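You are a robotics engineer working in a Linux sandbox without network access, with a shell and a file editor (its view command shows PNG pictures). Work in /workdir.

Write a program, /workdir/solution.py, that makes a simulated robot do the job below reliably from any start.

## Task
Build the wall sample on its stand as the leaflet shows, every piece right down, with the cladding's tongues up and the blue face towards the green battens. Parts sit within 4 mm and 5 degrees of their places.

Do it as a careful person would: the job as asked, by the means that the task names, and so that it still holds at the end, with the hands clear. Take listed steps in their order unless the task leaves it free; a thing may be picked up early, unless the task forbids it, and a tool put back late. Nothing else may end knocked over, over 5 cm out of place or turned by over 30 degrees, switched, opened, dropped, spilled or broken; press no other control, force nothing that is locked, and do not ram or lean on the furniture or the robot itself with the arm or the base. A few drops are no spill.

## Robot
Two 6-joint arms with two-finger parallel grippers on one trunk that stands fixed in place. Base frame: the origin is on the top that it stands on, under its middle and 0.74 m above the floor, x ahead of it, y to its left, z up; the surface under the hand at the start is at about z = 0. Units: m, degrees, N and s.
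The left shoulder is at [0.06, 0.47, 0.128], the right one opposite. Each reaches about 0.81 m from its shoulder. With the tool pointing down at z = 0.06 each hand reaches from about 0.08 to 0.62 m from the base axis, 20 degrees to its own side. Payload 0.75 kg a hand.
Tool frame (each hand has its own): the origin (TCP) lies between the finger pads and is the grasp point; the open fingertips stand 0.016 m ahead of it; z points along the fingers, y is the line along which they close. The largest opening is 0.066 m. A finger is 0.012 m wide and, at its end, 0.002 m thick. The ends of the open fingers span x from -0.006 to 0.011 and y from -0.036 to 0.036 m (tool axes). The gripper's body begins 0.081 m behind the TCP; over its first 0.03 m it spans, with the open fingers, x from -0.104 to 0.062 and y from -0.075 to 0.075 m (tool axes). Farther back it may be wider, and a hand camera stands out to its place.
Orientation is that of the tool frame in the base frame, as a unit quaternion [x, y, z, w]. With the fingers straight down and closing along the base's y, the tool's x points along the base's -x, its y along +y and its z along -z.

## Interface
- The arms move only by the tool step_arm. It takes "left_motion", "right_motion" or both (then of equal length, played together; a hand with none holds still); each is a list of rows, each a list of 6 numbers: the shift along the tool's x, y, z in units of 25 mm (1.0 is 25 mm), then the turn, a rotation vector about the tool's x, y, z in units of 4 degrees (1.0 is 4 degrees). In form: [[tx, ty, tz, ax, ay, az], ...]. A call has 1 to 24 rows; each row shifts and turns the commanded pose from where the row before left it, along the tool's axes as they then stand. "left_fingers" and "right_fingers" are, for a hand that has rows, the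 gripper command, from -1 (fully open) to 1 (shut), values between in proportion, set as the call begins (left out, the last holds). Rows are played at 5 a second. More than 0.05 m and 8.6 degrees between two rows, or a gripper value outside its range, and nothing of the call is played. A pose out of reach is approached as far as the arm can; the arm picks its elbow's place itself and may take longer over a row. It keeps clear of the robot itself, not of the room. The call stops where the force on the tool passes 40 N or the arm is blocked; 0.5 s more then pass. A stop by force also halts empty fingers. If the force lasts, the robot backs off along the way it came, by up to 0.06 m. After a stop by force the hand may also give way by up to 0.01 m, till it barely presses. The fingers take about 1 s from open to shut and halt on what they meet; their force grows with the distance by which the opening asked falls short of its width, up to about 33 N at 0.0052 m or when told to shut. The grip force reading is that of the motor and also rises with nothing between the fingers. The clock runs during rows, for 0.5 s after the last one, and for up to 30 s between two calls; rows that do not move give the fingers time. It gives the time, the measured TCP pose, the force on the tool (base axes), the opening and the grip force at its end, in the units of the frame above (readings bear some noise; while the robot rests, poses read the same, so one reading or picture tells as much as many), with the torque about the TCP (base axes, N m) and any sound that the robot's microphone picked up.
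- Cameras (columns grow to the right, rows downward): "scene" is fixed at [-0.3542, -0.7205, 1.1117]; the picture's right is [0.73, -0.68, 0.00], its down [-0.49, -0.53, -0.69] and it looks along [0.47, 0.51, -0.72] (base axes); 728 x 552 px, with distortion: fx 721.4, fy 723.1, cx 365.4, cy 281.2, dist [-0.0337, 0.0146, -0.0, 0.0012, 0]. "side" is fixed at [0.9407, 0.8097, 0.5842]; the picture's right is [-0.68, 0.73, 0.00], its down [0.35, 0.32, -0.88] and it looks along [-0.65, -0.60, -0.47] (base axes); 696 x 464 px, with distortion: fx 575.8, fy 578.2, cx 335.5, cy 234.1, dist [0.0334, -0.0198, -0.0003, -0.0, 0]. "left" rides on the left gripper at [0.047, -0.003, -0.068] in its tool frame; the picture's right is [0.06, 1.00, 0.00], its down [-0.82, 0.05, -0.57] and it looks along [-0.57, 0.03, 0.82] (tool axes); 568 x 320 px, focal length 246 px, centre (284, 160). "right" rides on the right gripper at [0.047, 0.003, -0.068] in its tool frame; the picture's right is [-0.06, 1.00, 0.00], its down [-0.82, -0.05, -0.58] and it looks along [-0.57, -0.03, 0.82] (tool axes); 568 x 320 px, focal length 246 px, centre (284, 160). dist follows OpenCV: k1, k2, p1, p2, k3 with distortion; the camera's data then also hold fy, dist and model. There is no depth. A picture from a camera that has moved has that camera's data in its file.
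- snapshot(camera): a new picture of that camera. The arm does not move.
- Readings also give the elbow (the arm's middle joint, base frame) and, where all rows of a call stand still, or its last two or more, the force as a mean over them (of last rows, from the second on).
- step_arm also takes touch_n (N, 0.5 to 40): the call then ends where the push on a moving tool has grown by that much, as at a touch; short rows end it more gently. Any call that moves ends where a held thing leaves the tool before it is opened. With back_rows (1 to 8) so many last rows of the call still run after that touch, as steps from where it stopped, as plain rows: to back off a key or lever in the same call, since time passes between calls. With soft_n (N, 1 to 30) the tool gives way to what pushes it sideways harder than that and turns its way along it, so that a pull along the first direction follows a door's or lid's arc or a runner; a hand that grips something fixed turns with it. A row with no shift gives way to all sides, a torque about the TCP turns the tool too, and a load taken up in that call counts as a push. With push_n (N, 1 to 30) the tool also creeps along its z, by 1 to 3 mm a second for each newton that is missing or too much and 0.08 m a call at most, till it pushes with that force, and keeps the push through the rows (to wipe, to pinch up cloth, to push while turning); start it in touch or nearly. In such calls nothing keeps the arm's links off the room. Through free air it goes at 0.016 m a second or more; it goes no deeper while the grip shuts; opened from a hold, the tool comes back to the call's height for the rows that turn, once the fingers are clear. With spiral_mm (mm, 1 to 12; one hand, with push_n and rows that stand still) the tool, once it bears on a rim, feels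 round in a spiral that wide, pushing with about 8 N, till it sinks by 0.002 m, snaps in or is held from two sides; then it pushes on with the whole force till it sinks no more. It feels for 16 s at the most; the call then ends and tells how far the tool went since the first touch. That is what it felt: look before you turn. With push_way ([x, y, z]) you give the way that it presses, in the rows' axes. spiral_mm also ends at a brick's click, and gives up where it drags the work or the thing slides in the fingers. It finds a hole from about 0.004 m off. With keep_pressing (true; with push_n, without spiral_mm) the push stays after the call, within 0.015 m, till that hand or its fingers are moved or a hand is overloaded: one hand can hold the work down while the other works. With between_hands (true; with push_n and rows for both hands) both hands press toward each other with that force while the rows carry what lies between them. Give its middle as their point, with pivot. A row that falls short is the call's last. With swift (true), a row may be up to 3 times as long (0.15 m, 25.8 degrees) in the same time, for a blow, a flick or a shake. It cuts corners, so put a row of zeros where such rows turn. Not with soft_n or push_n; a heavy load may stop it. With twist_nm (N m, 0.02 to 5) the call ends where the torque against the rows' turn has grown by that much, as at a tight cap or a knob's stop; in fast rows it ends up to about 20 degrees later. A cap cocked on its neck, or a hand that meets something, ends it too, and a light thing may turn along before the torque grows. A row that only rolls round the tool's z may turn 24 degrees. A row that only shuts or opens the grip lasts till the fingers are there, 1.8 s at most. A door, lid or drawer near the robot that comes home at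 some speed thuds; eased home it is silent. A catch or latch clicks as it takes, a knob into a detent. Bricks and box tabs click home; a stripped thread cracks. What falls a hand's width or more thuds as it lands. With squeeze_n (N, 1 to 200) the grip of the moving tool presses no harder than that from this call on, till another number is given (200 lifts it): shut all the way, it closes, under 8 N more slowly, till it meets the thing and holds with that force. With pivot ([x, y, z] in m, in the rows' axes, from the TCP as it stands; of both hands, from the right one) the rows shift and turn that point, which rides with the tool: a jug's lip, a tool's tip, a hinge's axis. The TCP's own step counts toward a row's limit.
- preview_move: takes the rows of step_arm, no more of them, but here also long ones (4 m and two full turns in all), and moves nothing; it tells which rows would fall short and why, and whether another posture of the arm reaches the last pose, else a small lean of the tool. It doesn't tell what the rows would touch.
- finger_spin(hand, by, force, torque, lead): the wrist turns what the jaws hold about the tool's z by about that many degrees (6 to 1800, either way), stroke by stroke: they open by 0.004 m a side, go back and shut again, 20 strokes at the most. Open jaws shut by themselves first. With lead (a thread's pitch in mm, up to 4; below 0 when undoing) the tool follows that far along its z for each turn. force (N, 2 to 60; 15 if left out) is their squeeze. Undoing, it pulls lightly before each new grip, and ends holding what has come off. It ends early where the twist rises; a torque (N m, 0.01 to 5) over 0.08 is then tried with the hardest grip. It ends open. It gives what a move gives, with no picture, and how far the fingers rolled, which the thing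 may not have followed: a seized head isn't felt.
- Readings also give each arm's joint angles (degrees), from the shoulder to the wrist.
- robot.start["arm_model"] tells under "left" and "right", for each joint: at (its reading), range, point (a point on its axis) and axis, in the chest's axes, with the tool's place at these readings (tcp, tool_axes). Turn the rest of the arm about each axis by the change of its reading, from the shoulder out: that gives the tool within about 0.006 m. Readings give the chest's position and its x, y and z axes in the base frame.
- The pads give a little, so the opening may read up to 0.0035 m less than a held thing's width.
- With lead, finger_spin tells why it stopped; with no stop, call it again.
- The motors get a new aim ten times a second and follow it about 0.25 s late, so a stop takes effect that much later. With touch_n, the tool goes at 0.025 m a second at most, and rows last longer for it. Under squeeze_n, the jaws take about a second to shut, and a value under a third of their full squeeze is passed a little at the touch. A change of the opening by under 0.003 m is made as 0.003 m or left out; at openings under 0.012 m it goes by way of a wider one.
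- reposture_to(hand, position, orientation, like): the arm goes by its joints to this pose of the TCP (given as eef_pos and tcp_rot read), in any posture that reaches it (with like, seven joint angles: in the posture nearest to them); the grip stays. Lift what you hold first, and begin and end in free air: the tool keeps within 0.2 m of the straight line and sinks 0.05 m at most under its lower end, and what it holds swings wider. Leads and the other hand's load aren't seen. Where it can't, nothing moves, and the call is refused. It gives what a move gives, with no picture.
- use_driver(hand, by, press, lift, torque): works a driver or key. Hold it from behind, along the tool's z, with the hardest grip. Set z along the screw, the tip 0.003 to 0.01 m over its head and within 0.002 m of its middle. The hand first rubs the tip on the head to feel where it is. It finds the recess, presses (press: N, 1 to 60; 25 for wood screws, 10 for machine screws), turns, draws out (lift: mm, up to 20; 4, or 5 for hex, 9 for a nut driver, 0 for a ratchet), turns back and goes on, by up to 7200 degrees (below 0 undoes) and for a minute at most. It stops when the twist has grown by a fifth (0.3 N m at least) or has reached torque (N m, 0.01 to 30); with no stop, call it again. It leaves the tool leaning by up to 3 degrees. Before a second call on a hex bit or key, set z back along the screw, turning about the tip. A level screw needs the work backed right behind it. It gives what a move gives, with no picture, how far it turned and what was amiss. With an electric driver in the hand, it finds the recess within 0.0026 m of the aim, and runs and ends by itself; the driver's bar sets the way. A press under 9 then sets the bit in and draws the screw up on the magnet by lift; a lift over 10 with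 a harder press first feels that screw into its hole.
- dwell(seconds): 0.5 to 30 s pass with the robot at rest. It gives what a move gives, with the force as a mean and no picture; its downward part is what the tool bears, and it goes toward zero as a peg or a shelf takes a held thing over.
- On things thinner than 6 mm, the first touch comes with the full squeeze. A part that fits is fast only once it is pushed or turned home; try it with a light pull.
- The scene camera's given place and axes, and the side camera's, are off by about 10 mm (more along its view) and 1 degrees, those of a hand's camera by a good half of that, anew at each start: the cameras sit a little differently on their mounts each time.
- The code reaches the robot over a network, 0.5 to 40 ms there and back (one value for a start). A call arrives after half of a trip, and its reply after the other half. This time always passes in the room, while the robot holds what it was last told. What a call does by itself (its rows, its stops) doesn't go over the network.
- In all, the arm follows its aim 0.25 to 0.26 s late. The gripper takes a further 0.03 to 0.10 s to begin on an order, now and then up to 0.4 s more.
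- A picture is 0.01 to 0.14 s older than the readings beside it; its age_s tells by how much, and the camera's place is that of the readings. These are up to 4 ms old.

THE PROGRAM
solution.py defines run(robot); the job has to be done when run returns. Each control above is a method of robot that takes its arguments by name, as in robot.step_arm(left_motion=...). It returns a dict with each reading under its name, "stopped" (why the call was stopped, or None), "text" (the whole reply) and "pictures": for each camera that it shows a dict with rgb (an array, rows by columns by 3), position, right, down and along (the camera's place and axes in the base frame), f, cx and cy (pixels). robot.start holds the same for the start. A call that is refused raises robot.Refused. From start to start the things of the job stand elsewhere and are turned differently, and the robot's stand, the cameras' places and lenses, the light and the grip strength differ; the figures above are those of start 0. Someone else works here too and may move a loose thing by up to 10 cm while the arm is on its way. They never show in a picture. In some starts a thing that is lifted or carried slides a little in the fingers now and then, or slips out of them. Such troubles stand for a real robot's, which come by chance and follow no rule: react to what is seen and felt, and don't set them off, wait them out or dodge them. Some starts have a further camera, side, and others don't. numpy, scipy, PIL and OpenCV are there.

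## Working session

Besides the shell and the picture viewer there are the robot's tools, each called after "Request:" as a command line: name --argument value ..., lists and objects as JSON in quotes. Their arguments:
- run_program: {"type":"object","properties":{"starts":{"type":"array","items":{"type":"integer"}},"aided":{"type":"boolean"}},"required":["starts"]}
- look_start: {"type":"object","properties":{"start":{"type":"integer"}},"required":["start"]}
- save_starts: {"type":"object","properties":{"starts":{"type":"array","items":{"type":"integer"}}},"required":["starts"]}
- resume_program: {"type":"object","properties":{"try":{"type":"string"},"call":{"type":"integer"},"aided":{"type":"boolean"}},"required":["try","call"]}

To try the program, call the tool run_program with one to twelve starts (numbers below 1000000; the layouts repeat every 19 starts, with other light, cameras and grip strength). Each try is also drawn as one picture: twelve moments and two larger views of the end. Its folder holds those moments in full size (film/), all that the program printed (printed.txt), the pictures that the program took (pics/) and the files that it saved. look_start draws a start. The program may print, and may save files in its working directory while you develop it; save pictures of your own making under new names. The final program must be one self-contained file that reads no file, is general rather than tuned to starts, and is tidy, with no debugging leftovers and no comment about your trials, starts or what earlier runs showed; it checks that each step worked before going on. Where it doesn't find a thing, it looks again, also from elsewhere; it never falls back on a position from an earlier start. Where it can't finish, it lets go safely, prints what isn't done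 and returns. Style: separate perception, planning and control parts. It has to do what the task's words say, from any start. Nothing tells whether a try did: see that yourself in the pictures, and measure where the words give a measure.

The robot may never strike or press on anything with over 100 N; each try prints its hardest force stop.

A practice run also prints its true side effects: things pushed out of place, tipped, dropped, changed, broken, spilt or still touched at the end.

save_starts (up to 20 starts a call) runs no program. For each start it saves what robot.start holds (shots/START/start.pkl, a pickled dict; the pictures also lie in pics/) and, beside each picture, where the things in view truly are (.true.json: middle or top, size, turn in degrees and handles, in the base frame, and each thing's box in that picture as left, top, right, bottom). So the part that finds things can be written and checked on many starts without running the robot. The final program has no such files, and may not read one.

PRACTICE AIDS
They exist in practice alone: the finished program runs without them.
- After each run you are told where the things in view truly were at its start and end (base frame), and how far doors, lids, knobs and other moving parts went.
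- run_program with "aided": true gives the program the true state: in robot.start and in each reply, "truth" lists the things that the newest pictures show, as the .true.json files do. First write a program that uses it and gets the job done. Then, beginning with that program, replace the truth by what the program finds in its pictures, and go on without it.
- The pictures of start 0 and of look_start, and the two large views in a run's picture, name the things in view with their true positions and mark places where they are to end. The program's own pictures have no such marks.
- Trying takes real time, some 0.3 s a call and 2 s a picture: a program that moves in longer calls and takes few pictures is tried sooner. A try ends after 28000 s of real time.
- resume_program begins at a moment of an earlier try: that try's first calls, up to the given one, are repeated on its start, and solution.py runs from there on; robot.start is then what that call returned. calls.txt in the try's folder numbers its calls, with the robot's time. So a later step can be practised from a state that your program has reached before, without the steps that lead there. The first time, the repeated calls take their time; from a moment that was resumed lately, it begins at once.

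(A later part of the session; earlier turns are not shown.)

```bash
cd /workdir && cat src/10_geometry.py src/20_things.py
```

```text
"""Builds the wall sample on its stand, using both arms and their hand cameras.

The file has five parts:
  models      poses, boxes, the shapes of the things and the arms' kinematics
  perception  finds the things by colour, then tracks their edges and calibrates the arms on them
  planning    grasps, regrasps on the table, viewpoints and collision-free routes
  control     moves the soft joints to where they are wanted
  job         the leaflet's steps, each one checked before the next
Lengths are in metres and angles in radians; tables of dimensions are in millimetres and degrees.
"""
from contextlib import suppress
from copy import copy
from dataclasses import dataclass, replace
from functools import cache

import cv2
import numpy as np
from scipy.ndimage import maximum_filter
from scipy.spatial.transform import Rotation

MM = 1e-3
DEG = np.pi / 180
X, Y, Z = 0, 1, 2


# ======================================================================================
# Models
# ======================================================================================

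def shift(offset):
    """Poses that only translate; like turn(), it takes whole arrays."""
    offset = np.asarray(offset, float)
    pose = np.tile(np.eye(4), offset.shape[:-1] + (1, 1))
    pose[..., :3, 3] = offset
    return pose


def turn(axis, angle):
    angle = np.asarray(angle, float)
    i, j = (axis + 1) % 3, (axis + 2) % 3
    pose = np.tile(np.eye(4), angle.shape + (1, 1))
    pose[..., i, i] = pose[..., j, j] = np.cos(angle)
    pose[..., j, i] = np.sin(angle)
    pose[..., i, j] = -np.sin(angle)
    return pose


def raised(height):
    return shift(np.multiply.outer(height, [0, 0, 1]))


def inverse(pose):
    result = np.zeros_like(pose)
    result[..., :3, :3] = pose[..., :3, :3].swapaxes(-1, -2)
    result[..., :3, 3:] = -result[..., :3, :3] @ pose[..., :3, 3:]
    result[..., 3, 3] = 1
    return result


def transform(pose, points):
    return points @ pose[..., :3, :3].swapaxes(-1, -2) + pose[..., None, :3, 3]


def pose_of(vector):
    """The pose of six numbers: a translation, then a rotation vector."""
    pose = shift(vector[:3])
    pose[:3, :3] = cv2.Rodrigues(np.array(vector[3:], float))[0]
    return pose


def vector_of(pose):
    return np.r_[pose[:3, 3], Rotation.from_matrix(pose[:3, :3]).as_rotvec()]


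def steps(start, goal, stride):
    """Poses that lead straight to the goal, no farther apart than the stride (a turn counts at 0.12 m from the origin)."""
    motion = vector_of(inverse(start) @ goal)
    count = int(max(norm(motion[:3]), 0.12 * norm(motion[3:])) / stride) + 1
    return start @ np.array([pose_of(motion * (step + 1) / count) for step in range(count)])


def adjoint(pose):
    """Turns a small motion in the axes of pose into a twist about the base origin."""
    rotation = pose[:3, :3]
    return np.block([[rotation, np.cross(pose[:3, 3], rotation.T).T], [np.zeros((3, 3)), rotation]])


def norm(vectors):
    return np.linalg.norm(vectors, axis=-1)


def spread(mm, degrees):
    """Standard deviations of a pose, along and about its three axes."""
    return np.r_[np.broadcast_to(mm, 3) * MM, np.broadcast_to(degrees, 3) * DEG]




@dataclass
class Boxes:
    """Oriented boxes: poses (..., n, 4, 4) of their middles and half sizes (n, 3)."""
    poses: np.ndarray
    halves: np.ndarray

    @staticmethod
    def of(*limits):
        """From rows of (x0, x1, y0, y1, z0, z1) in millimetres."""
        limits = np.reshape(limits, (-1, 3, 2)) * MM
        return Boxes(shift(limits.mean(2)), np.abs(limits[..., 1] - limits[..., 0]) / 2)

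    @staticmethod
    def join(groups):
        return Boxes(np.concatenate([g.poses for g in groups], -3), np.concatenate([g.halves for g in groups]))

    def __getitem__(self, which):
        return Boxes(self.poses[..., which, :, :], self.halves[which])

    def at(self, pose):
        return Boxes(pose[..., None, :, :] @ self.poses, self.halves)

    def grown(self, margin):
        return Boxes(self.poses, self.halves + margin)

    def corners(self):
        return transform(self.poses, CORNERS * self.halves[:, None])

    def bottom(self):
        depth = (np.abs(self.poses[..., 2, :3]) * self.halves).sum(-1)
        return (self.poses[..., 2, 3] - depth).min(-1)

    def top(self):
        return self.corners()[..., 2].max((-1, -2))

    def edges(self):
        pairs = [(a, b) for a in range(8) for b in range(a) if bin(a ^ b).count("1") == 1]
        return self.corners()[:, pairs].reshape(-1, 2, 3)

    def local(self, points):
        """Coordinates (3, boxes, points) of points in the axes of each box."""
        to_local = inverse(self.poses).swapaxes(0, 1)[:3]
        return to_local[..., :3] @ points.T + to_local[..., 3:]

    def distance(self, points):
        """Signed distance of each point from the nearest box, taken along that box's axes."""
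        return (np.abs(self.local(points)) - self.halves.T[..., None]).max(0).min(0)

    def hide(self, eye, points):
        """Which points the boxes hide from the eye."""
        start = self.local(points)
        ray = self.local(eye[None]) - start + 1e-12
        middle, reach = -start / ray, self.halves.T[..., None] / np.abs(ray)
        enter, leave = (middle - reach).max(0), (middle + reach).min(0)
        return ((leave > np.maximum(enter, 0)) & (enter < 1)).any(0)

    def gap(self, others, enough=0.06):
        """Least separation from the other boxes (negative in overlap), for each leading index."""
        mine = self.poses.reshape(-1, len(self.halves), 4, 4)
        outside = np.maximum(np.abs(others.local(mine[..., :3, 3].reshape(-1, 3))) - others.halves.T[..., None], 0)
        rough = np.square(outside).sum(0).reshape(len(others.halves), len(mine), len(self.halves))
        other, case, box = np.nonzero(rough < (norm(self.halves) + enough) ** 2)
        gaps = separation(inverse(others.poses)[other] @ mine[case, box], others.halves[other], self.halves[box])
        least = np.full(len(mine), enough)
        np.minimum.at(least, case, gaps)
        return least.reshape(self.poses.shape[:-3])


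def separation(poses, half_a, half_b):
    """Separating-axis distance between boxes at the origin and boxes at poses."""
    rotation, offset = poses[:, :3, :3], poses[:, :3, 3]
    size = np.abs(rotation)
    face_a = np.abs(offset) - half_a - (size * half_b[:, None]).sum(2)
    face_b = np.abs((rotation * offset[..., None]).sum(1)) - half_b - (size * half_a[..., None]).sum(1)
    i, j = [1, 2, 0], [2, 0, 1]
    across = (np.abs(offset[:, j, None] * rotation[:, i] - offset[:, i, None] * rotation[:, j])
              - half_a[:, i, None] * size[:, j] - half_a[:, j, None] * size[:, i]
              - half_b[:, None, i] * size[:, :, j] - half_b[:, None, j] * size[:, :, i])
    across = (across - 1e-6) / np.sqrt(np.maximum(1 - size ** 2, 1e-12))
    return np.maximum(np.maximum(face_a, face_b).max(1), across.max((1, 2)))


# ---- The arms ------------------------------------------------------------------------

HANDS = ("left", "right")
ELBOW = np.array([0.06, 0, 0.3])
FOREARM, WRIST_TO_TCP = 0.3, 0.2
FULL_OPENING = 0.066
JOINT_RANGE = np.array([[-62, 76], [-85, 68], [22, 156], [-150, 150], [15, 121], [-166, 166]]) * DEG
FOLD, MOST_FOLD = np.array([0, 0, 1, 0, 0.19, 0]), 160.5 * DEG  # elbow and wrist together bring the hand to the shoulder

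ARM_FOOT = Boxes.of((-100, 100, -100, 100, -128, -104), (-210, -60, -60, 60, -128, -70), (-70, 70, -70, 70, -104, 35))
UPPER_ARM = Boxes.of((-28, 28, -45, 45, 40, 270), (-28, 90, -45, 45, 270, 330))
LOWER_ARM = Boxes.of((-32, 32, -38, 38, -25, 262))
PALM = Boxes.of((-25, 25, -75, 75, -100, -72), (25, 62, -11, 11, -92, -69), (-110, -25, -27, 27, -138, -88),
                (-35, 35, -35, 35, -230, -100))
FINGER = ((-7, 10, 4.5, 6, 16), (-10, 11, 7.5, -2, 6), (-14, 14, 11, -10, -2), (-18, 18, 15, -21, -10),
          (-22, 22, 19, -32, -21), (-25, 25, 22, -50, -32), (-29, 29, 26, -72, -50))
MAST = Boxes.of((-55, 48, -48, 48, 0, 90), (-120, 25, -30, 30, 90, 330), (-260, -25, -90, 90, 330, 900))


def finger_boxes(opening):
    half = opening / 2 / MM
    return Boxes.of(*[(x0, x1, side * half, side * (half + thick), z0, z1)
                      for x0, x1, thick, z0, z1 in FINGER for side in (-1, 1)])


def hand_boxes(opening):
    return Boxes.join([finger_boxes(opening), PALM])


def link_frames(shoulder, q):
    """Frames after each joint, the last one moved on to the TCP, for joint angles (..., 6)."""
    waist = shift(shoulder) @ turn(Z, q[..., 0])
    upper = waist @ turn(Y, q[..., 1])
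    elbow = upper @ shift(ELBOW) @ turn(Y, q[..., 2])
    lower = elbow @ turn(Z, q[..., 3])
    wrist = lower @ raised(FOREARM) @ turn(Y, q[..., 4])
    return waist, upper, elbow, lower, wrist, wrist @ turn(Z, q[..., 5]) @ raised(WRIST_TO_TCP)


def wrist_reach(elbow):
    """The wrist's distance from the shoulder at this elbow angle."""
    return np.hypot(ELBOW[X] + FOREARM * np.sin(elbow), ELBOW[Z] + FOREARM * np.cos(elbow))


def joint_angles(shoulder, tool):
    """Inverse kinematics, elbow up; a pose out of reach gives an elbow outside JOINT_RANGE."""
    wrist = tool[..., :3, 3] - WRIST_TO_TCP * tool[..., :3, 2] - shoulder
    upper, crook = norm(ELBOW), np.arctan2(ELBOW[0], ELBOW[2])
    bend = np.arccos(np.clip((norm(wrist) ** 2 - upper ** 2 - FOREARM ** 2) / (2 * upper * FOREARM), -1, 1))
    lean = (np.arctan2(norm(wrist[..., :2]), wrist[..., 2])
            - np.arctan2(FOREARM * np.sin(bend), upper + FOREARM * np.cos(bend)))
    waist = np.arctan2(wrist[..., 1], wrist[..., 0])
    rest = turn(Y, -lean - bend) @ turn(Z, -waist) @ tool
    return np.stack([waist, lean - crook, bend + crook, np.arctan2(rest[..., 1, 2], rest[..., 0, 2]),
                     np.arccos(np.clip(rest[..., 2, 2], -1, 1)), np.arctan2(rest[..., 2, 1], -rest[..., 2, 0])], -1)


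def backed_off(tools, distances):
    """Tool poses (..., distances, 4, 4) moved as nearly upward as the plane of the pads allows."""
    closing = tools[..., :3, 1]
    up = [0, 0, 1] - closing * closing[..., 2:]
    return shift((up / np.maximum(norm(up)[..., None], 0.1))[..., None, :] * np.c_[distances]) @ tools[..., None, :, :]


def mirrored(hand, q):
    """The posture of this hand that mirrors a posture of the right one."""
    return q * [-1, 1, 1, -1, 1, -1] if hand == "left" else q


def read_pose(reply, hand):
    pose = shift(reply[f"{hand}_eef_pos"])
    pose[:3, :3] = Rotation.from_quat(reply[f"{hand}_tcp_rot"]).as_matrix()
    return pose


def camera_pose(picture):
    pose = shift(picture["position"])
    pose[:3, :3] = Rotation.from_matrix(np.c_[picture["right"], picture["down"], picture["along"]]).as_matrix()
    return pose


# ---- The things ----------------------------------------------------------------------
# Each kind is drawn upright, with the origin in the middle of its underside.

TABLE, DARK, WHITE, PINE, CEDAR, WOOL, GREEN, BROWN, BLUE = range(9)

HALF_TURN = turn(Z, np.pi)
UPRIGHT = np.eye(4)
ON_FACE = [turn(Y, np.pi / 2), turn(Y, -np.pi / 2)]
ON_SIDE = [turn(X, np.pi / 2), turn(X, -np.pi / 2)]
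UPSIDE_DOWN = turn(X, np.pi)


def outline(x0, x1, y0, y1, z):
    ring = np.array([(x0, y0, z), (x1, y0, z), (x1, y1, z), (x0, y1, z)]) * MM
    return np.stack([ring, np.roll(ring, 1, 0)], 1)


def prism(half_profile, half_length):
    """The edges of a bar along y, from one half of its (x, z) profile."""
    profile = np.r_[half_profile, np.multiply(half_profile, [-1, 1])[::-1]]
    near, far = (np.insert(profile, Y, y, 1) * MM for y in (-half_length, half_length))
    return np.concatenate([np.stack(pair, 1) for pair in ((near, far), (near, np.roll(near, 1, 0)), (far, np.roll(far, 1, 0)))])


def bevelled(x, y, z0, z1, bevel, *plain):
    """The edges of a block that is chamfered round both ends and of further plain ones, and boxes that lie inside them."""
    rings = [outline(inset - x / 2, x / 2 - inset, inset - y / 2, y / 2 - inset, height)
             for inset, height in ((bevel, z0), (0, z0 + bevel), (0, z1 - bevel), (bevel, z1))]
    posts = [np.stack([lower[:, 0], upper[:, 0]], 1) for lower, upper in zip(rings, rings[1:])]
    core = [block(x - 2 * inset, y - 2 * inset, z0 + bevel - inset, z1 - bevel + inset) for inset in (0, bevel / 2, bevel)]
    return dict(marks=[*rings, *posts, *[Boxes.of(box).edges() for box in plain]], core=Boxes.of(*core, *plain))


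class Kind:
    """The shape of a thing, with what the cameras and the fingers can use of it.

    colours  one for each box
    marks    outlines of slots and holes
    rests    the ways it can lie on the table
    grips    (closing axis, width, points between the pads)
    twins    the turns about its middle that leave it as it was
    bulk     further boxes that take up room but have no edges to go by
    core     for a chamfered thing, boxes that lie inside it; its marks are then all of its edges
    """

    def __init__(self, name, boxes, colours, marks=(), rests=(UPRIGHT,), grips=(), twins=(UPRIGHT, HALF_TURN), bulk=(), core=None):
        self.name, self.boxes, self.colours, self.grips = name, boxes, np.array(colours), grips
        self.solid = Boxes.join([boxes, Boxes.of(*bulk)])
        self.height, self.volume = boxes.top(), 8 * boxes.halves.prod(1).sum()
        self.middle = boxes.poses[0, :3, 3] * [0, 0, 1]
        self.twins = [shift(self.middle) @ twin @ shift(-self.middle) for twin in twins]
        self.rests = [self.laid(rest) for rest in rests]
        self.core = core or boxes
        edges = np.concatenate(marks if core else [boxes.edges(), *marks])
        self.edges = edges[np.unique(np.c_[edges.sum(1), np.abs(edges[:, 0] - edges[:, 1])].round(5),
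                                     axis=0, return_index=True)[1]]
        spots = np.array([np.roll([side, a, b], axis) for axis in (X, Y, Z) for side in (-1, 1)
                          for a in (-0.6, 0, 0.6) for b in (-0.6, 0, 0.6)])
        self.skin = transform(boxes.poses, spots * (boxes.halves[:, None] + 0.5 * MM)).reshape(-1, 3)
        self.skin_colours = np.repeat(colours, len(spots))

    def laid(self, rotation):
        """The pose with this rotation that rests on z = 0 with its middle over the origin."""
        pose = rotation @ shift(-self.middle)
        return raised(-self.solid.at(pose).bottom()) @ pose

    def same(self, a, b):
        return any(np.allclose(a @ twin, b, atol=1e-4) for twin in self.twins)

    def centre(self, pose):
        return transform(pose, self.middle[None])[..., 0, :]

    def footing(self, pose):
        """A level frame under the thing's middle, at the height of its lowest corner."""
        return shift([*self.centre(pose)[:2], self.boxes.at(pose).bottom()])

    def lookalikes(self, pose):
        """Poses that could be taken for this one: rolled over, turned end for end or slid along its length."""
        length = self.boxes.halves[0].argmax()
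        ups = np.array([(rest @ twin)[2, :3] for rest in self.rests for twin in self.twins])
        moves = [turn(length, np.pi / 2), turn(length, -np.pi / 2), turn(length, np.pi), turn(np.abs(pose[2, :3]).argmax(), np.pi),
                 shift(np.eye(3)[length] * 0.015), shift(np.eye(3)[length] * -0.015)]
        found = [pose]
        for other in pose @ shift(self.middle) @ moves @ shift(-self.middle):
            other = raised(self.boxes.at(pose).bottom() - self.boxes.at(other).bottom()) @ other
            if (ups @ other[2, :3]).max() > 0.7 and not any(self.same(other, earlier) for earlier in found):
                found.append(other)
        return found[1:]

    def leanings(self, pose):
        """Poses of a sheet on edge that has tipped one way or the other, as far as the rack lets it."""
        corners = self.boxes.at(pose).corners().reshape(-1, 3)
        foot = shift(corners[np.argsort(corners[:, Z])[:len(corners) // 2]].mean(0))
        hinge = np.r_[0, 0, 0, np.cross([0, 0, 1], pose[:3, X])]
        return [foot @ pose_of(angle * hinge) @ inverse(foot) @ pose for angle in (-RACK_LEAN, RACK_LEAN)]

    def propped(self, pose):
        """Poses of a lying thing with one end or both on something low."""
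        across = np.cross([0, 0, 1], pose[:3, self.boxes.halves[0].argmax()])
        for angle, lift in ((12, 0), (-12, 0), (25, 0), (-25, 0), (0, 30)) if norm(across) > 0.9 else ((0, 20),):
            tipped = shift(self.centre(pose)) @ pose_of(np.r_[0, 0, 0, across * angle * DEG]) @ shift(-self.centre(pose)) @ pose
            yield raised(lift * MM - self.boxes.at(tipped).bottom()) @ tipped

    def levelled(self, pose):
        """The nearest pose in which the thing lies flat on the table, and the angle by which it differs."""
        up = pose[2, :3]
        axis = np.sign(up) * (np.arange(3) == np.abs(up).argmax())
        angle = np.arccos(min(axis @ up, 1))
        rotation = shift(-pose[:3, 3]) @ pose @ pose_of(np.r_[0, 0, 0, np.cross(axis, up) / np.sinc(angle / np.pi)])
        return shift(self.centre(pose) * [1, 1, 0]) @ self.laid(rotation), angle


def block(x, y, z0, z1):
    return -x / 2, x / 2, -y / 2, y / 2, z0, z1


def sheet_grips(thickness, height):
    return [(X, thickness, [(0, y, height - depth) for y in (0, -18, 18) for depth in (22, 14, 7)])]


ALL_TWINS = (UPRIGHT, HALF_TURN, UPSIDE_DOWN, HALF_TURN @ UPSIDE_DOWN)
SHEET_RESTS = (UPRIGHT, ON_SIDE[0], ON_FACE[0])

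PLASTER = Kind("plasterboard", Boxes.of(block(12.5, 152, 0, 120)), [WHITE], rests=SHEET_RESTS,
               grips=sheet_grips(12.5, 120), twins=ALL_TWINS)
STRAND = Kind("strand board", Boxes.of(block(15, 152, 0, 157)), [PINE], rests=SHEET_RESTS,
              grips=sheet_grips(15, 157), twins=ALL_TWINS)
FIBRE = Kind("fibre board", Boxes.of((-11, 0, -76, 76, 0, 172), (0, 11, -76, 76, 0, 172)), [BROWN, BLUE],
             rests=(UPRIGHT, ON_SIDE[0], *ON_FACE), grips=sheet_grips(22, 172), twins=(UPRIGHT, UPSIDE_DOWN))
CLADDING = Kind("cladding board", Boxes.of(block(19, 152, 0, 40), block(6, 152, 40, 46)), [CEDAR, CEDAR],
                marks=[prism([(3.5, 6.5), (3.5, 0), (8.3, 0), (9.5, 1.2), (9.5, 38.3), (7.5, 40.3), (3, 40.3), (3, 45), (1.8, 46)], 76)],
                core=Boxes.of(block(19, 152, 1.2, 38.3), block(15, 152, 0, 40.3), block(6, 152, 40, 45), block(3.6, 152, 45, 46)),
                rests=(UPRIGHT, ON_FACE[0], ON_SIDE[0]),
                grips=[(X, 19, [(0, y, z) for y in (0, -20, 20, -32, 32, -48, 48, -65, 65) for z in (24, 33)]),
                       (Z, 46, [(x, y, 23) for x in (-10, 10, -14, 14) for y in (0, -40, 40)])])
BATTEN = Kind("batten", Boxes.of(block(25, 38, 0, 158)), [GREEN], rests=(UPRIGHT, ON_FACE[0], ON_SIDE[0]),
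              grips=[(Y, 38, [(x, 0, z) for z in (140, 148, 154, 110) for x in (0, -6, 6)]),
                     (X, 25, [(0, y, z) for z in (140, 148, 154, 110) for y in (0, -9, 9)])],
              twins=ALL_TWINS, **bevelled(25, 38, 0, 158, 1.2))
INSULATION = Kind("insulation block", Boxes.of(block(58, 60.5, 0, 119.5)), [WOOL], rests=(UPRIGHT, ON_FACE[0], ON_SIDE[0]),
                  grips=[(axis, width, [(0, 0, z) for z in (108, 85)]) for axis, width in ((X, 58), (Y, 60.5))],
                  twins=ALL_TWINS, **bevelled(58, 60.5, 0, 119.5, 3))
STUD = Kind("stud", Boxes.of(block(58, 45, 0, 120), block(30, 16, 120, 146)), [PINE, PINE],
            rests=(UPRIGHT, ON_FACE[0], ON_SIDE[0]),
            grips=[(Y, 16, [(0, 0, 139), (0, 0, 142)]), (X, 30, [(0, 0, 139), (0, 0, 142)]),
                   (Y, 45, [(0, 0, 105), (0, 0, 80)]), (X, 58, [(0, 0, 105), (0, 0, 80)])],
            **bevelled(30, 16, 110, 148, 3, block(58, 45, 0, 120)))
PLATE = Kind("top plate", Boxes.of(block(58, 152, 0, 30)), [PINE],
             marks=[outline(-16, 16, 44.5 * s, 62 * s, z) for s in (-1, 1) for z in (0, 30)],
             rests=(UPRIGHT, ON_FACE[0], ON_SIDE[0]),
             grips=[(X, 58, [(0, y, z) for z in (21, 28) for y in (0, -20, 20, -45, 45)]), (Z, 30, [(0, y, 15) for y in (0, -30, 30)])],
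             twins=ALL_TWINS)

STAND = Kind("stand",
             Boxes.of(block(230, 200, 0, 33.7), (-53, 5, -76, 76, 33.7, 64),
                      *[(-39, -9, 45.5 * s, 61.5 * s, 64, 80) for s in (-1, 1)],
                      *[(61.4, 87.1, 66.3 * s, 79.5 * s, 33.7, 158) for s in (-1, 1)]),
             [PINE] * 6,
             marks=[outline(x0, x1, -76.6, 76.6, 33.7) for x0, x1 in ((-90.3, -76), (-72.3, -56.5), (8.5, 31.5))]
             + [outline(34.8, 60.5, 25.1 * s, 64.2 * s, 33.7) for s in (-1, 1)],
             grips=[(X, 58, [(-24, 0, 55), (-24, 0, 59)])], twins=(UPRIGHT,))
RACK = Kind("rack", Boxes.of(block(250, 190, 0, 24)), [DARK])
RACK_FLOOR, RACK_LEAN = 6 * MM, 7.5 * DEG
RACK_SLOTS = [side @ shift([x * MM, 0, RACK_FLOOR]) for side in (UPRIGHT, HALF_TURN) for x in (95, 35, -25)]
RACK_POCKETS = [shift([x * MM, y * MM, RACK_FLOOR]) @ turn(Z, yaw) for x in (-90, 90) for y in (-45, 45) for yaw in (0, np.pi / 2)]
LEAFLET = Kind("leaflet", Boxes.of((-210, 210, 0, 4, 2, 299)).at(shift([0, -0.094, 0]) @ turn(X, -27 * DEG)), [WHITE],
               twins=(UPRIGHT,), bulk=[(-208, 208, z / 2 - 86, 97 - z / 6, z - 30, z) for z in range(30, 241, 30)])
FIXTURES, SHEETS = (STAND, LEAFLET, RACK), (FIBRE, STRAND, PLASTER)
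```

```bash
cd /workdir && cat src/40_search.py src/45_scene.py
```

```text
# ---- Colours and the search for things -----------------------------------------------

# Warmth, greenness and brightness of each colour against the table's (logarithms): means, then spreads.
PALETTE = np.array([[0.00, 0.000, -0.05, 0.06, 0.03, 0.35], [0.08, -0.01, -0.80, 0.12, 0.04, 0.45],
                    [0.25, 0.005, -0.05, 0.11, 0.04, 0.90], [0.48, 0.020, -0.10, 0.20, 0.05, 0.90],
                    [0.80, 0.000, -0.50, 0.24, 0.05, 0.90], [0.66, 0.135, -0.25, 0.18, 0.05, 0.90],
                    [0.54, 0.145, -0.50, 0.22, 0.07, 0.90], [0.80, 0.060, -0.70, 0.18, 0.05, 1.00],
                    [-0.84, -0.01, -0.65, 0.40, 0.10, 1.00]], np.float32)
CORNER, CELL, GRID = np.array([-0.1, -0.74]), 0.004, (215, 370)
LAYERS = np.array([6, 16, 28, 42, 60, 85, 108, 132, 150, 168, 195, 235]) * MM


def shades(rgb):
    red, green, blue = np.moveaxis(np.log(rgb + 0.02), -1, 0)
    return np.stack([red - blue, green - (red + blue) / 2, (red + green + blue) / 3], -1)


def table_shade(views):
    """The commonest shade in the places where these views should show the table."""
    points = np.mgrid[0:0.5:0.02, -0.6:0.6:0.02, 0:1].reshape(3, -1).T
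    samples = np.concatenate([view.shades_at(points, MAST)[0] for view in views])
    centre = np.median(samples[samples[:, 0] < np.median(samples[:, 0])], 0)
    for _ in range(5):
        centre = np.median(samples[(np.abs(samples - centre) < [0.08, 0.04, 0.5]).all(1)], 0)
    return centre


def likeness(shade, colour):
    """From 0 to 1: how much shades, taken against the table's, look like a colour."""
    return np.exp(-0.5 * sum(np.square((shade[..., i] - PALETTE[colour, i]) / PALETTE[colour, 3 + i]) for i in range(3)))


def colour_match(views, kind, pose, occluders):
    """Of the thing's faces in sight: the number of points, their likeness to it, and the share of bare table."""
    points, colours = transform(pose, kind.skin), kind.skin_colours
    solid = Boxes.join([occluders, kind.boxes.at(pose)])
    sampled = [view.shades_at(points, solid) for view in views]
    shade = np.concatenate([shade - view.arm.table_shade for view, (shade, _) in zip(views, sampled)])
    colours = np.concatenate([colours[seen] for _, seen in sampled])
    alike, count = likeness(shade, colours), max(len(shade), 1)
    return len(shade), alike.sum() / count, np.maximum(likeness(shade, TABLE) - alike, 0).sum() / count


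class Volume:
    """For cells in layers over the table: how the pixels that they fall on look, as a mean over views."""

    def __init__(self, views):
        total = np.zeros((len(LAYERS), *GRID, len(PALETTE) + 1), np.float32)
        rows, columns = np.ogrid[:GRID[0], :GRID[1]]
        for view in views:
            shade = shades(cv2.blur(view.image, (2, 2))) - view.arm.table_shade
            sheet = np.dstack([likeness(shade, colour) for colour in range(len(PALETTE))] + [np.ones(shade.shape[:2], np.float32)])
            sheet[~view.clear_of_robot()] = 0
            for layer, height in enumerate(LAYERS):
                plane = inverse(view.camera)[:3] @ [[0, CELL, CORNER[0]], [CELL, 0, CORNER[1]], [0, 0, height], [0, 0, 1]]
                warped = cv2.warpPerspective(sheet, view.lens @ plane, GRID[::-1], flags=cv2.INTER_NEAREST | cv2.WARP_INVERSE_MAP)
                warped[plane[2, 0] * columns + plane[2, 1] * rows + plane[2, 2] < 0.03] = 0
                total[layer] += warped
        mean = np.moveaxis(total[..., :-1] / (total[..., -1:] + 0.5), -1, 0)
        self.empty = np.minimum(mean[TABLE] / 0.6, 1)
        self.solid = np.ascontiguousarray(mean - 2 * mean[TABLE])

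    def table_top(self):
        """The outline of the cells that show bare table."""
        bare = cv2.erode((self.empty[0] > 0.9).astype(np.uint8), np.ones((5, 5), np.uint8))
        _, labels, sizes, _ = cv2.connectedComponentsWithStats(bare)
        cells = np.argwhere(bare & (sizes[labels, cv2.CC_STAT_AREA] > 300))
        return cv2.convexHull((CORNER + cells * CELL).astype(np.float32))

    def take(self, boxes):
        """Marks the cells inside these boxes as explained."""
        corners = (boxes.corners().reshape(-1, 3)[:, :2] - CORNER) / CELL
        low, high = np.clip([corners.min(0), corners.max(0) + 1], 0, GRID).astype(int)
        layers, rows, columns = np.mgrid[:len(LAYERS), low[0]:high[0], low[1]:high[1]].reshape(3, -1)
        inside = boxes.distance(np.c_[CORNER + np.c_[rows, columns] * CELL, LAYERS[layers]]) < 0
        self.solid[:, layers[inside], rows[inside], columns[inside]] = -0.5

    def candidates(self, kind, rest, area, rng):
        """Peaks (score, pose) within an outline for a thing lying this way: its colours inside, table around it."""
        boxes = kind.solid.at(rest)
        reach = int(norm(boxes.corners()[..., :2]).max() / CELL) + 6
        layers, count = (3, 160) if kind in FIXTURES else (len(LAYERS), 80)  # large things show best near the table
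        cells = np.mgrid[:layers, -reach:reach + 1, -reach:reach + 1].reshape(3, -1)
        points = np.c_[cells[1] * CELL, cells[2] * CELL, LAYERS[cells[0]]]
        distances = np.array([boxes[[i]].distance(points) for i in range(len(boxes.halves))])
        colours, distance = kind.colours.take(distances.argmin(0), mode="clip"), distances.min(0)
        inside = rng.permutation(np.flatnonzero(distance < -0.001))[:count]
        around = rng.permutation(np.flatnonzero((distance > 0.004) & (distance < 0.016)))[:count]
        pad = ((0, 0), (reach, reach), (reach, reach))
        solid, empty = {c: np.pad(self.solid[c], pad) for c in kind.colours}, np.pad(self.empty, pad)
        terms = ([(solid[colours[i]][cells[0, i]], 1 / len(inside)) for i in inside]
                 + [(empty[cells[0, i]], 0.6 / len(around)) for i in around])

        yaws = np.arange(0, np.pi if kind.same(HALF_TURN @ rest, rest) else 2 * np.pi, 7.5 * DEG)
        scores = np.zeros((len(yaws), *GRID), np.float32)
        for score, yaw in zip(scores, yaws):
            offsets = np.rint(transform(turn(Z, yaw), points[np.r_[inside, around]])[:, :2] / CELL).astype(int) + reach
            for (layer, weight), (row, column) in zip(terms, np.clip(offsets, 0, 2 * reach)):
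                cv2.scaleAdd(layer[row:row + GRID[0], column:column + GRID[1]], weight, score, score)

        allowed = np.zeros(GRID, np.uint8)
        cv2.fillConvexPoly(allowed, ((area[:, 0] - CORNER) / CELL)[:, ::-1].astype(np.int32), 1)
        best = scores.max(0)
        spots = np.argwhere((best == maximum_filter(best, 13)) & (best * allowed > 0.2))
        found = []
        for spot in spots[np.argsort(-best[tuple(spots.T)])[:4]]:
            low = np.maximum(spot - 6, 0)
            near = scores[:, low[0]:spot[0] + 7, low[1]:spot[1] + 7]
            by_yaw = near.max((1, 2))
            while by_yaw.max() > best[tuple(spot)] - 0.12:
                yaw = by_yaw.argmax()
                cell = low + np.unravel_index(near[yaw].argmax(), near.shape[1:])
                found.append((by_yaw[yaw], shift([*CORNER + cell * CELL, 0]) @ turn(Z, yaws[yaw]) @ rest))
                by_yaw[np.arange(yaw - 2, yaw + 3) % len(yaws)] = -1
        return found


# ---- The scene -----------------------------------------------------------------------

LOOSE_PARTS = [INSULATION, PLATE] + [STUD] * 2 + [BATTEN] * 2 + [CLADDING] * 3
FLAT, LEANING, ASKEW = spread([4, 4, 0.3], [0.15, 0.15, 4]), spread([4, 4, 0.8], [2, 2, 4]), spread(4, 4)
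NUDGE, CREEP = spread([7, 7, 1], [1, 1, 5]), spread([0.4, 0.4, 0], [0, 0, 0.15])
GRIPPED, SLIP, WOBBLE = spread([2, 0.7, 2], [0.7, 2, 0.7]), spread([6, 0.5, 6], [0.5, 7, 0.5]), spread([0.4, 0.2, 0.4], [0.15, 0.4, 0.15])
POOR_FIT, GOOD_FIT, SURE_FIT = 0.3, 0.4, 0.58


class Scene:
    """What is known of the arms and the things, kept up to date from the hand cameras."""

    def __init__(self, start):
        self.belief, self.rng = Belief(), np.random.default_rng(0)
        self.arms = {hand: ArmModel(start, hand, self.belief) for hand in HANDS}
        self.bodies, self.lost = [], []
        self.missing = [*FIXTURES, *SHEETS, *LOOSE_PARTS]
        self.table = None

    def other(self, arm):
        return self.arms["left" if arm.hand == "right" else "right"]

    def all_of(self, kind):
        return [body for body in self.bodies if body.kind is kind]

    def on(self, carrier):
        return [body for body in self.bodies if body.carrier is carrier]

    def on_stand(self, body):
        """The body's pose in the stand's axes."""
        return inverse(self.all_of(STAND)[0].pose()) @ body.pose()

    def things(self, *left_out):
        return Boxes.join([MAST] + [body.boxes() for body in self.bodies if body not in left_out and body.carrier not in self.lost])

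    def obstacles(self, arm):
        other = self.other(arm)
        return Boxes.join([self.things(*self.on(arm)), other.boxes(), other.foot()])

    def carried(self, arm):
        """The hand and what it holds, in the tool's axes."""
        return Boxes.join([hand_boxes(arm.opening)] + [body.kind.boxes.at(body.on_carrier()) for body in self.on(arm)])

    def lose(self, body):
        body.put(body.pose(), FLAT)
        self.bodies.remove(body)
        self.lost.append(body)
        self.missing.append(body.kind)

    # Tracking

    def track(self, view, body, extra=None):
        """Fits a body in one view, within what is known of it and an extra spread."""
        slope = relative_jacobian(view, body)
        cov = slope @ self.belief.cov @ slope.T
        if extra is not None:
            axes = adjoint(inverse(body.rest))
            cov = cov + axes * extra ** 2 @ axes.T
        return fit_pose([view], body.kind, body.pose(), cov, self.things(body), self.rng)

    def observe(self, view, bodies, may_move=False):
        """Refines the poses of these bodies; gives the fit for each one that should be in sight."""
        view.arm.moved_to(view.q)
        view.refresh()
        fits = {}
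        for body in bodies:
            fit = self.track(view, body)
            if fit.count < 15:
                continue
            if may_move:
                doubt = SLIP if isinstance(body.carrier, ArmModel) else NUDGE
                moved = self.track(view, body, doubt)
                if moved.quality > GOOD_FIT and moved.quality > fit.quality + 0.04 + 3 / fit.count:
                    body.loosen(2 * doubt)
                    fit = moved
            if fit.quality > GOOD_FIT:
                absorb(self.belief, view, body, fit)
            fits[body] = fit
        return fits

    def check(self, view, bodies, least=POOR_FIT):
        """Follows these bodies; those count as missing that fit worse than least or have left the table bare."""
        for body, fit in self.observe(view, bodies, may_move=True).items():
            count, _, bare = colour_match([view], body.kind, body.pose(), self.things(body))
            if fit.quality < least and fit.count >= 40 or fit.quality < GOOD_FIT and count >= 10 and bare > 0.4:
                self.lose(body)

    def check_table(self, view):
        self.check(view, self.on(None), 0)

    def likeliest(self, views, kind, pose, margin, *left_out):
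        """This pose, or a lookalike of it that fits better by the margin."""
        merit = self.fit(views, kind, pose, spread(1, 1), *left_out)[0]
        for _ in range(3):
            others = kind.leanings(pose) if kind in SHEETS else kind.lookalikes(pose)
            rival = max((self.fit(views, kind, other, spread(5, 4), *left_out) for other in others), key=lambda fit: fit[0])
            if rival[0] < merit + margin:
                break
            merit, pose = rival
        return pose

    def reconsider(self, view, body):
        """Tells from close by whether a loose body lies as was thought, and corrects it if not."""
        pose = self.likeliest([view], body.kind, body.pose(), 0.1, body)
        if not np.allclose(pose, body.pose()):
            body.put(pose, LEANING)

    def find_held(self, views, body):
        """Allows for a held body having slid down or swung in the fingers by more than tracking can follow."""
        tool, things = body.carrier.pose(), self.things(body)

        def fit(holder):
            return self.fit(views, body.kind, holder @ body.on_carrier(), SLIP + WOBBLE, body, pivot=tool, enough=35)

        merit, _ = fit(tool)
        if merit > SURE_FIT:
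            return
        room, rivals = min(body.boxes().gap(things), 0) - 0.004, []
        for slid in backed_off(tool, [0, -0.014, -0.028]):
            for swing in np.array([0, -13, 13, -26, 26]) * DEG:
                rival, pose = fit(slid @ turn(Y, swing))
                if body.kind.boxes.at(pose).gap(things) > room:
                    rivals.append((rival - 0.1 * abs(swing), pose))
        rival, pose = max(rivals, key=lambda fit: fit[0], default=(0, None))
        if rival > max(merit + 0.07, 0.28):
            body.put(pose, GRIPPED, body.carrier, tool)

    def find_released(self, views, body, pose):
        """Finds a body that was let go at this pose or somewhere above it; gives the merit of the fit."""
        for view in views:
            self.observe(view, [body.carrier], may_move=True)
        heights = np.arange(0, max(body.pose()[2, 3] - pose[2, 3], 0) + 0.004, 0.008)
        fits = [self.fit(views, body.kind, raised(height) @ pose, spread([1, 1.5, 3], 1.2), body) for height in heights]
        merit, found = max([*fits, self.fit(views, body.kind, body.pose(), spread([1, 3, 3], 3), body)], key=lambda fit: fit[0])
        body.put(found, spread(1, 0.7), body.carrier)
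        for view in views:
            self.observe(view, [body])
        return merit

    # Finding

    def calibrate(self, views):
        """Finds the stand while the arms are still uncalibrated, and calibrates them on it."""
        for arm in self.arms.values():
            arm.table_shade = table_shade([view for view in views if view.arm is arm])
        volume = Volume(views)
        trials = []
        for _, pose in sorted(volume.candidates(STAND, UPRIGHT, volume.table_top(), self.rng), key=lambda c: -c[0])[:8]:
            stand = Body(STAND, self.belief, pose, FLAT * [3, 3, 1, 1, 1, 1.5])
            known = self.belief.mean.copy(), self.belief.cov.copy()
            order = sorted(views, key=lambda view: -view.share_seen(STAND, pose, MAST))
            quality = sum(fit.quality for view in order[:4] for fit in self.observe(view, [stand]).values() if fit.quality > GOOD_FIT)
            trials.append((quality, stand.pose()))
            self.belief.mean, self.belief.cov = known
            self.belief.drop(stand.slot)
        quality, pose = max(trials, key=lambda trial: trial[0], default=(0, None))
        if quality > 3 * GOOD_FIT:
            stand = self.add(STAND, pose, FLAT)
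            for view in sorted(views, key=lambda view: -view.share_seen(STAND, pose, MAST)):
                self.observe(view, [stand])

    def search(self, views):
        """Looks for the missing things in these views, the large ones first, and refines those found."""
        for view in views:
            view.refresh()
        volume, before = Volume(views), list(self.bodies)
        if self.table is None:
            self.table = volume.table_top()
        for group in (FIXTURES, SHEETS, LOOSE_PARTS):
            for thorough in (False, True):
                for body in self.bodies:
                    if body.carrier not in self.lost:
                        volume.take(body.boxes())
                found = [(*self.fit(self.best_views(views, kind, pose), kind, pose, sigma), handicap, kind)
                         for kind in dict.fromkeys(group) if kind in self.missing
                         for pose, sigma, handicap in self.proposals(kind, volume, thorough)]
                for merit, pose, _, kind in sorted(found, key=lambda match: match[2] - match[0]):
                    needed = 0.15 if kind in FIXTURES else 0.3 if thorough else 0.42
                    clear = kind.boxes.at(pose).gap(self.things(*self.all_of(RACK))) > -0.006
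                    if kind in self.missing and merit > needed and clear:
                        self.add(kind, *self.settled(kind, pose, views))
        for view in views:
            self.observe(view, [body for body in self.bodies if body not in before])

    def proposals(self, kind, volume, thorough):
        """(pose, spread, handicap) for the likely places of a thing; a thorough search has it propped up as well."""
        peaks = [peak for rest in kind.rests for peak in volume.candidates(kind, rest, self.table, self.rng)]
        if kind is LEAFLET:
            peaks = [(score, pose) for score, pose in peaks if pose[:2, 1] @ pose[:2, 3] > 0]
        peaks.sort(key=lambda peak: -peak[0])
        yaw = np.clip(0.6 / norm(kind.boxes.halves[0]), 2.5, 9)
        for score, pose in peaks[:12 * self.missing.count(kind)]:
            behind = peaks[0][0] - score
            if behind < 0.35 and kind in FIXTURES:
                yield pose, spread([7, 7, 1], [0.3, 0.3, yaw]), behind
            elif behind < 0.35:
                yield pose, spread([5, 5, 2], [2, 2, yaw]), 0
                if thorough:
                    yield from ((propped, spread(7, [5, 5, 8]), 0.02) for propped in kind.propped(pose))
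        stances = (UPRIGHT, HALF_TURN, turn(Y, RACK_LEAN), turn(Y, -RACK_LEAN))
        places = [slot @ stance for slot in RACK_SLOTS for stance in stances] if kind in SHEETS else RACK_POCKETS if kind is BATTEN else []
        for rack in self.all_of(RACK):
            yield from ((rack.pose() @ place, spread([2, 2, 0.5], 1), 0) for place in places)

    def best_views(self, views, kind, pose):
        things = self.things()
        return sorted(views, key=lambda view: -view.share_seen(kind, pose, things))[:6]

    def fit(self, views, kind, pose, sigma, *left_out, pivot=None, enough=60):
        """The pose near this one that fits the edges best, with its merit by colours and by enough edge samples."""
        axes, things = adjoint(inverse(pose) @ (kind.footing(pose) if pivot is None else pivot)), self.things(*left_out)
        fit = fit_pose(views, kind, pose, axes * sigma ** 2 @ axes.T, things, self.rng)
        _, alike, bare = colour_match(views, kind, fit.pose, things)
        return fit.quality * np.sqrt(alike) * min(1.2 - 2.5 * bare, 1) * min(fit.count / enough, 1), fit.pose

    def settled(self, kind, pose, views):
        """The pose and its spread: flat on the table, unless the views show it leaning or lying on something."""
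        views, things = self.best_views(views, kind, pose), self.things()
        if kind in LOOSE_PARTS:
            pose = self.likeliest(views, kind, pose, 0.02)
        merit, flat = self.fit(views, kind, kind.levelled(pose)[0], FLAT)
        choices = [(merit + 0.04 * (kind.boxes.at(flat).gap(things) > -0.004), kind.levelled(flat)[0], FLAT)]
        if kind not in FIXTURES:
            bottom = kind.boxes.at(pose).bottom()
            for ground, sigma in ((0, LEANING), (RACK_FLOOR, LEANING), (max(bottom, RACK_FLOOR), ASKEW)):
                merit, found = self.fit(views, kind, raised(ground - bottom) @ pose, sigma)
                if kind.boxes.at(found).bottom() > -0.004:
                    choices.append((merit - 0.03 * (sigma is ASKEW), found, sigma))
        return max(choices, key=lambda choice: choice[0])[1:]

    def add(self, kind, pose, sigma):
        body = next((body for body in self.lost if body.kind is kind), None) or Body(kind, self.belief, pose, sigma)
        body.put(pose, sigma)
        self.lost = [other for other in self.lost if other is not body]
        self.missing.remove(kind)
        self.bodies.append(body)
        return body
```

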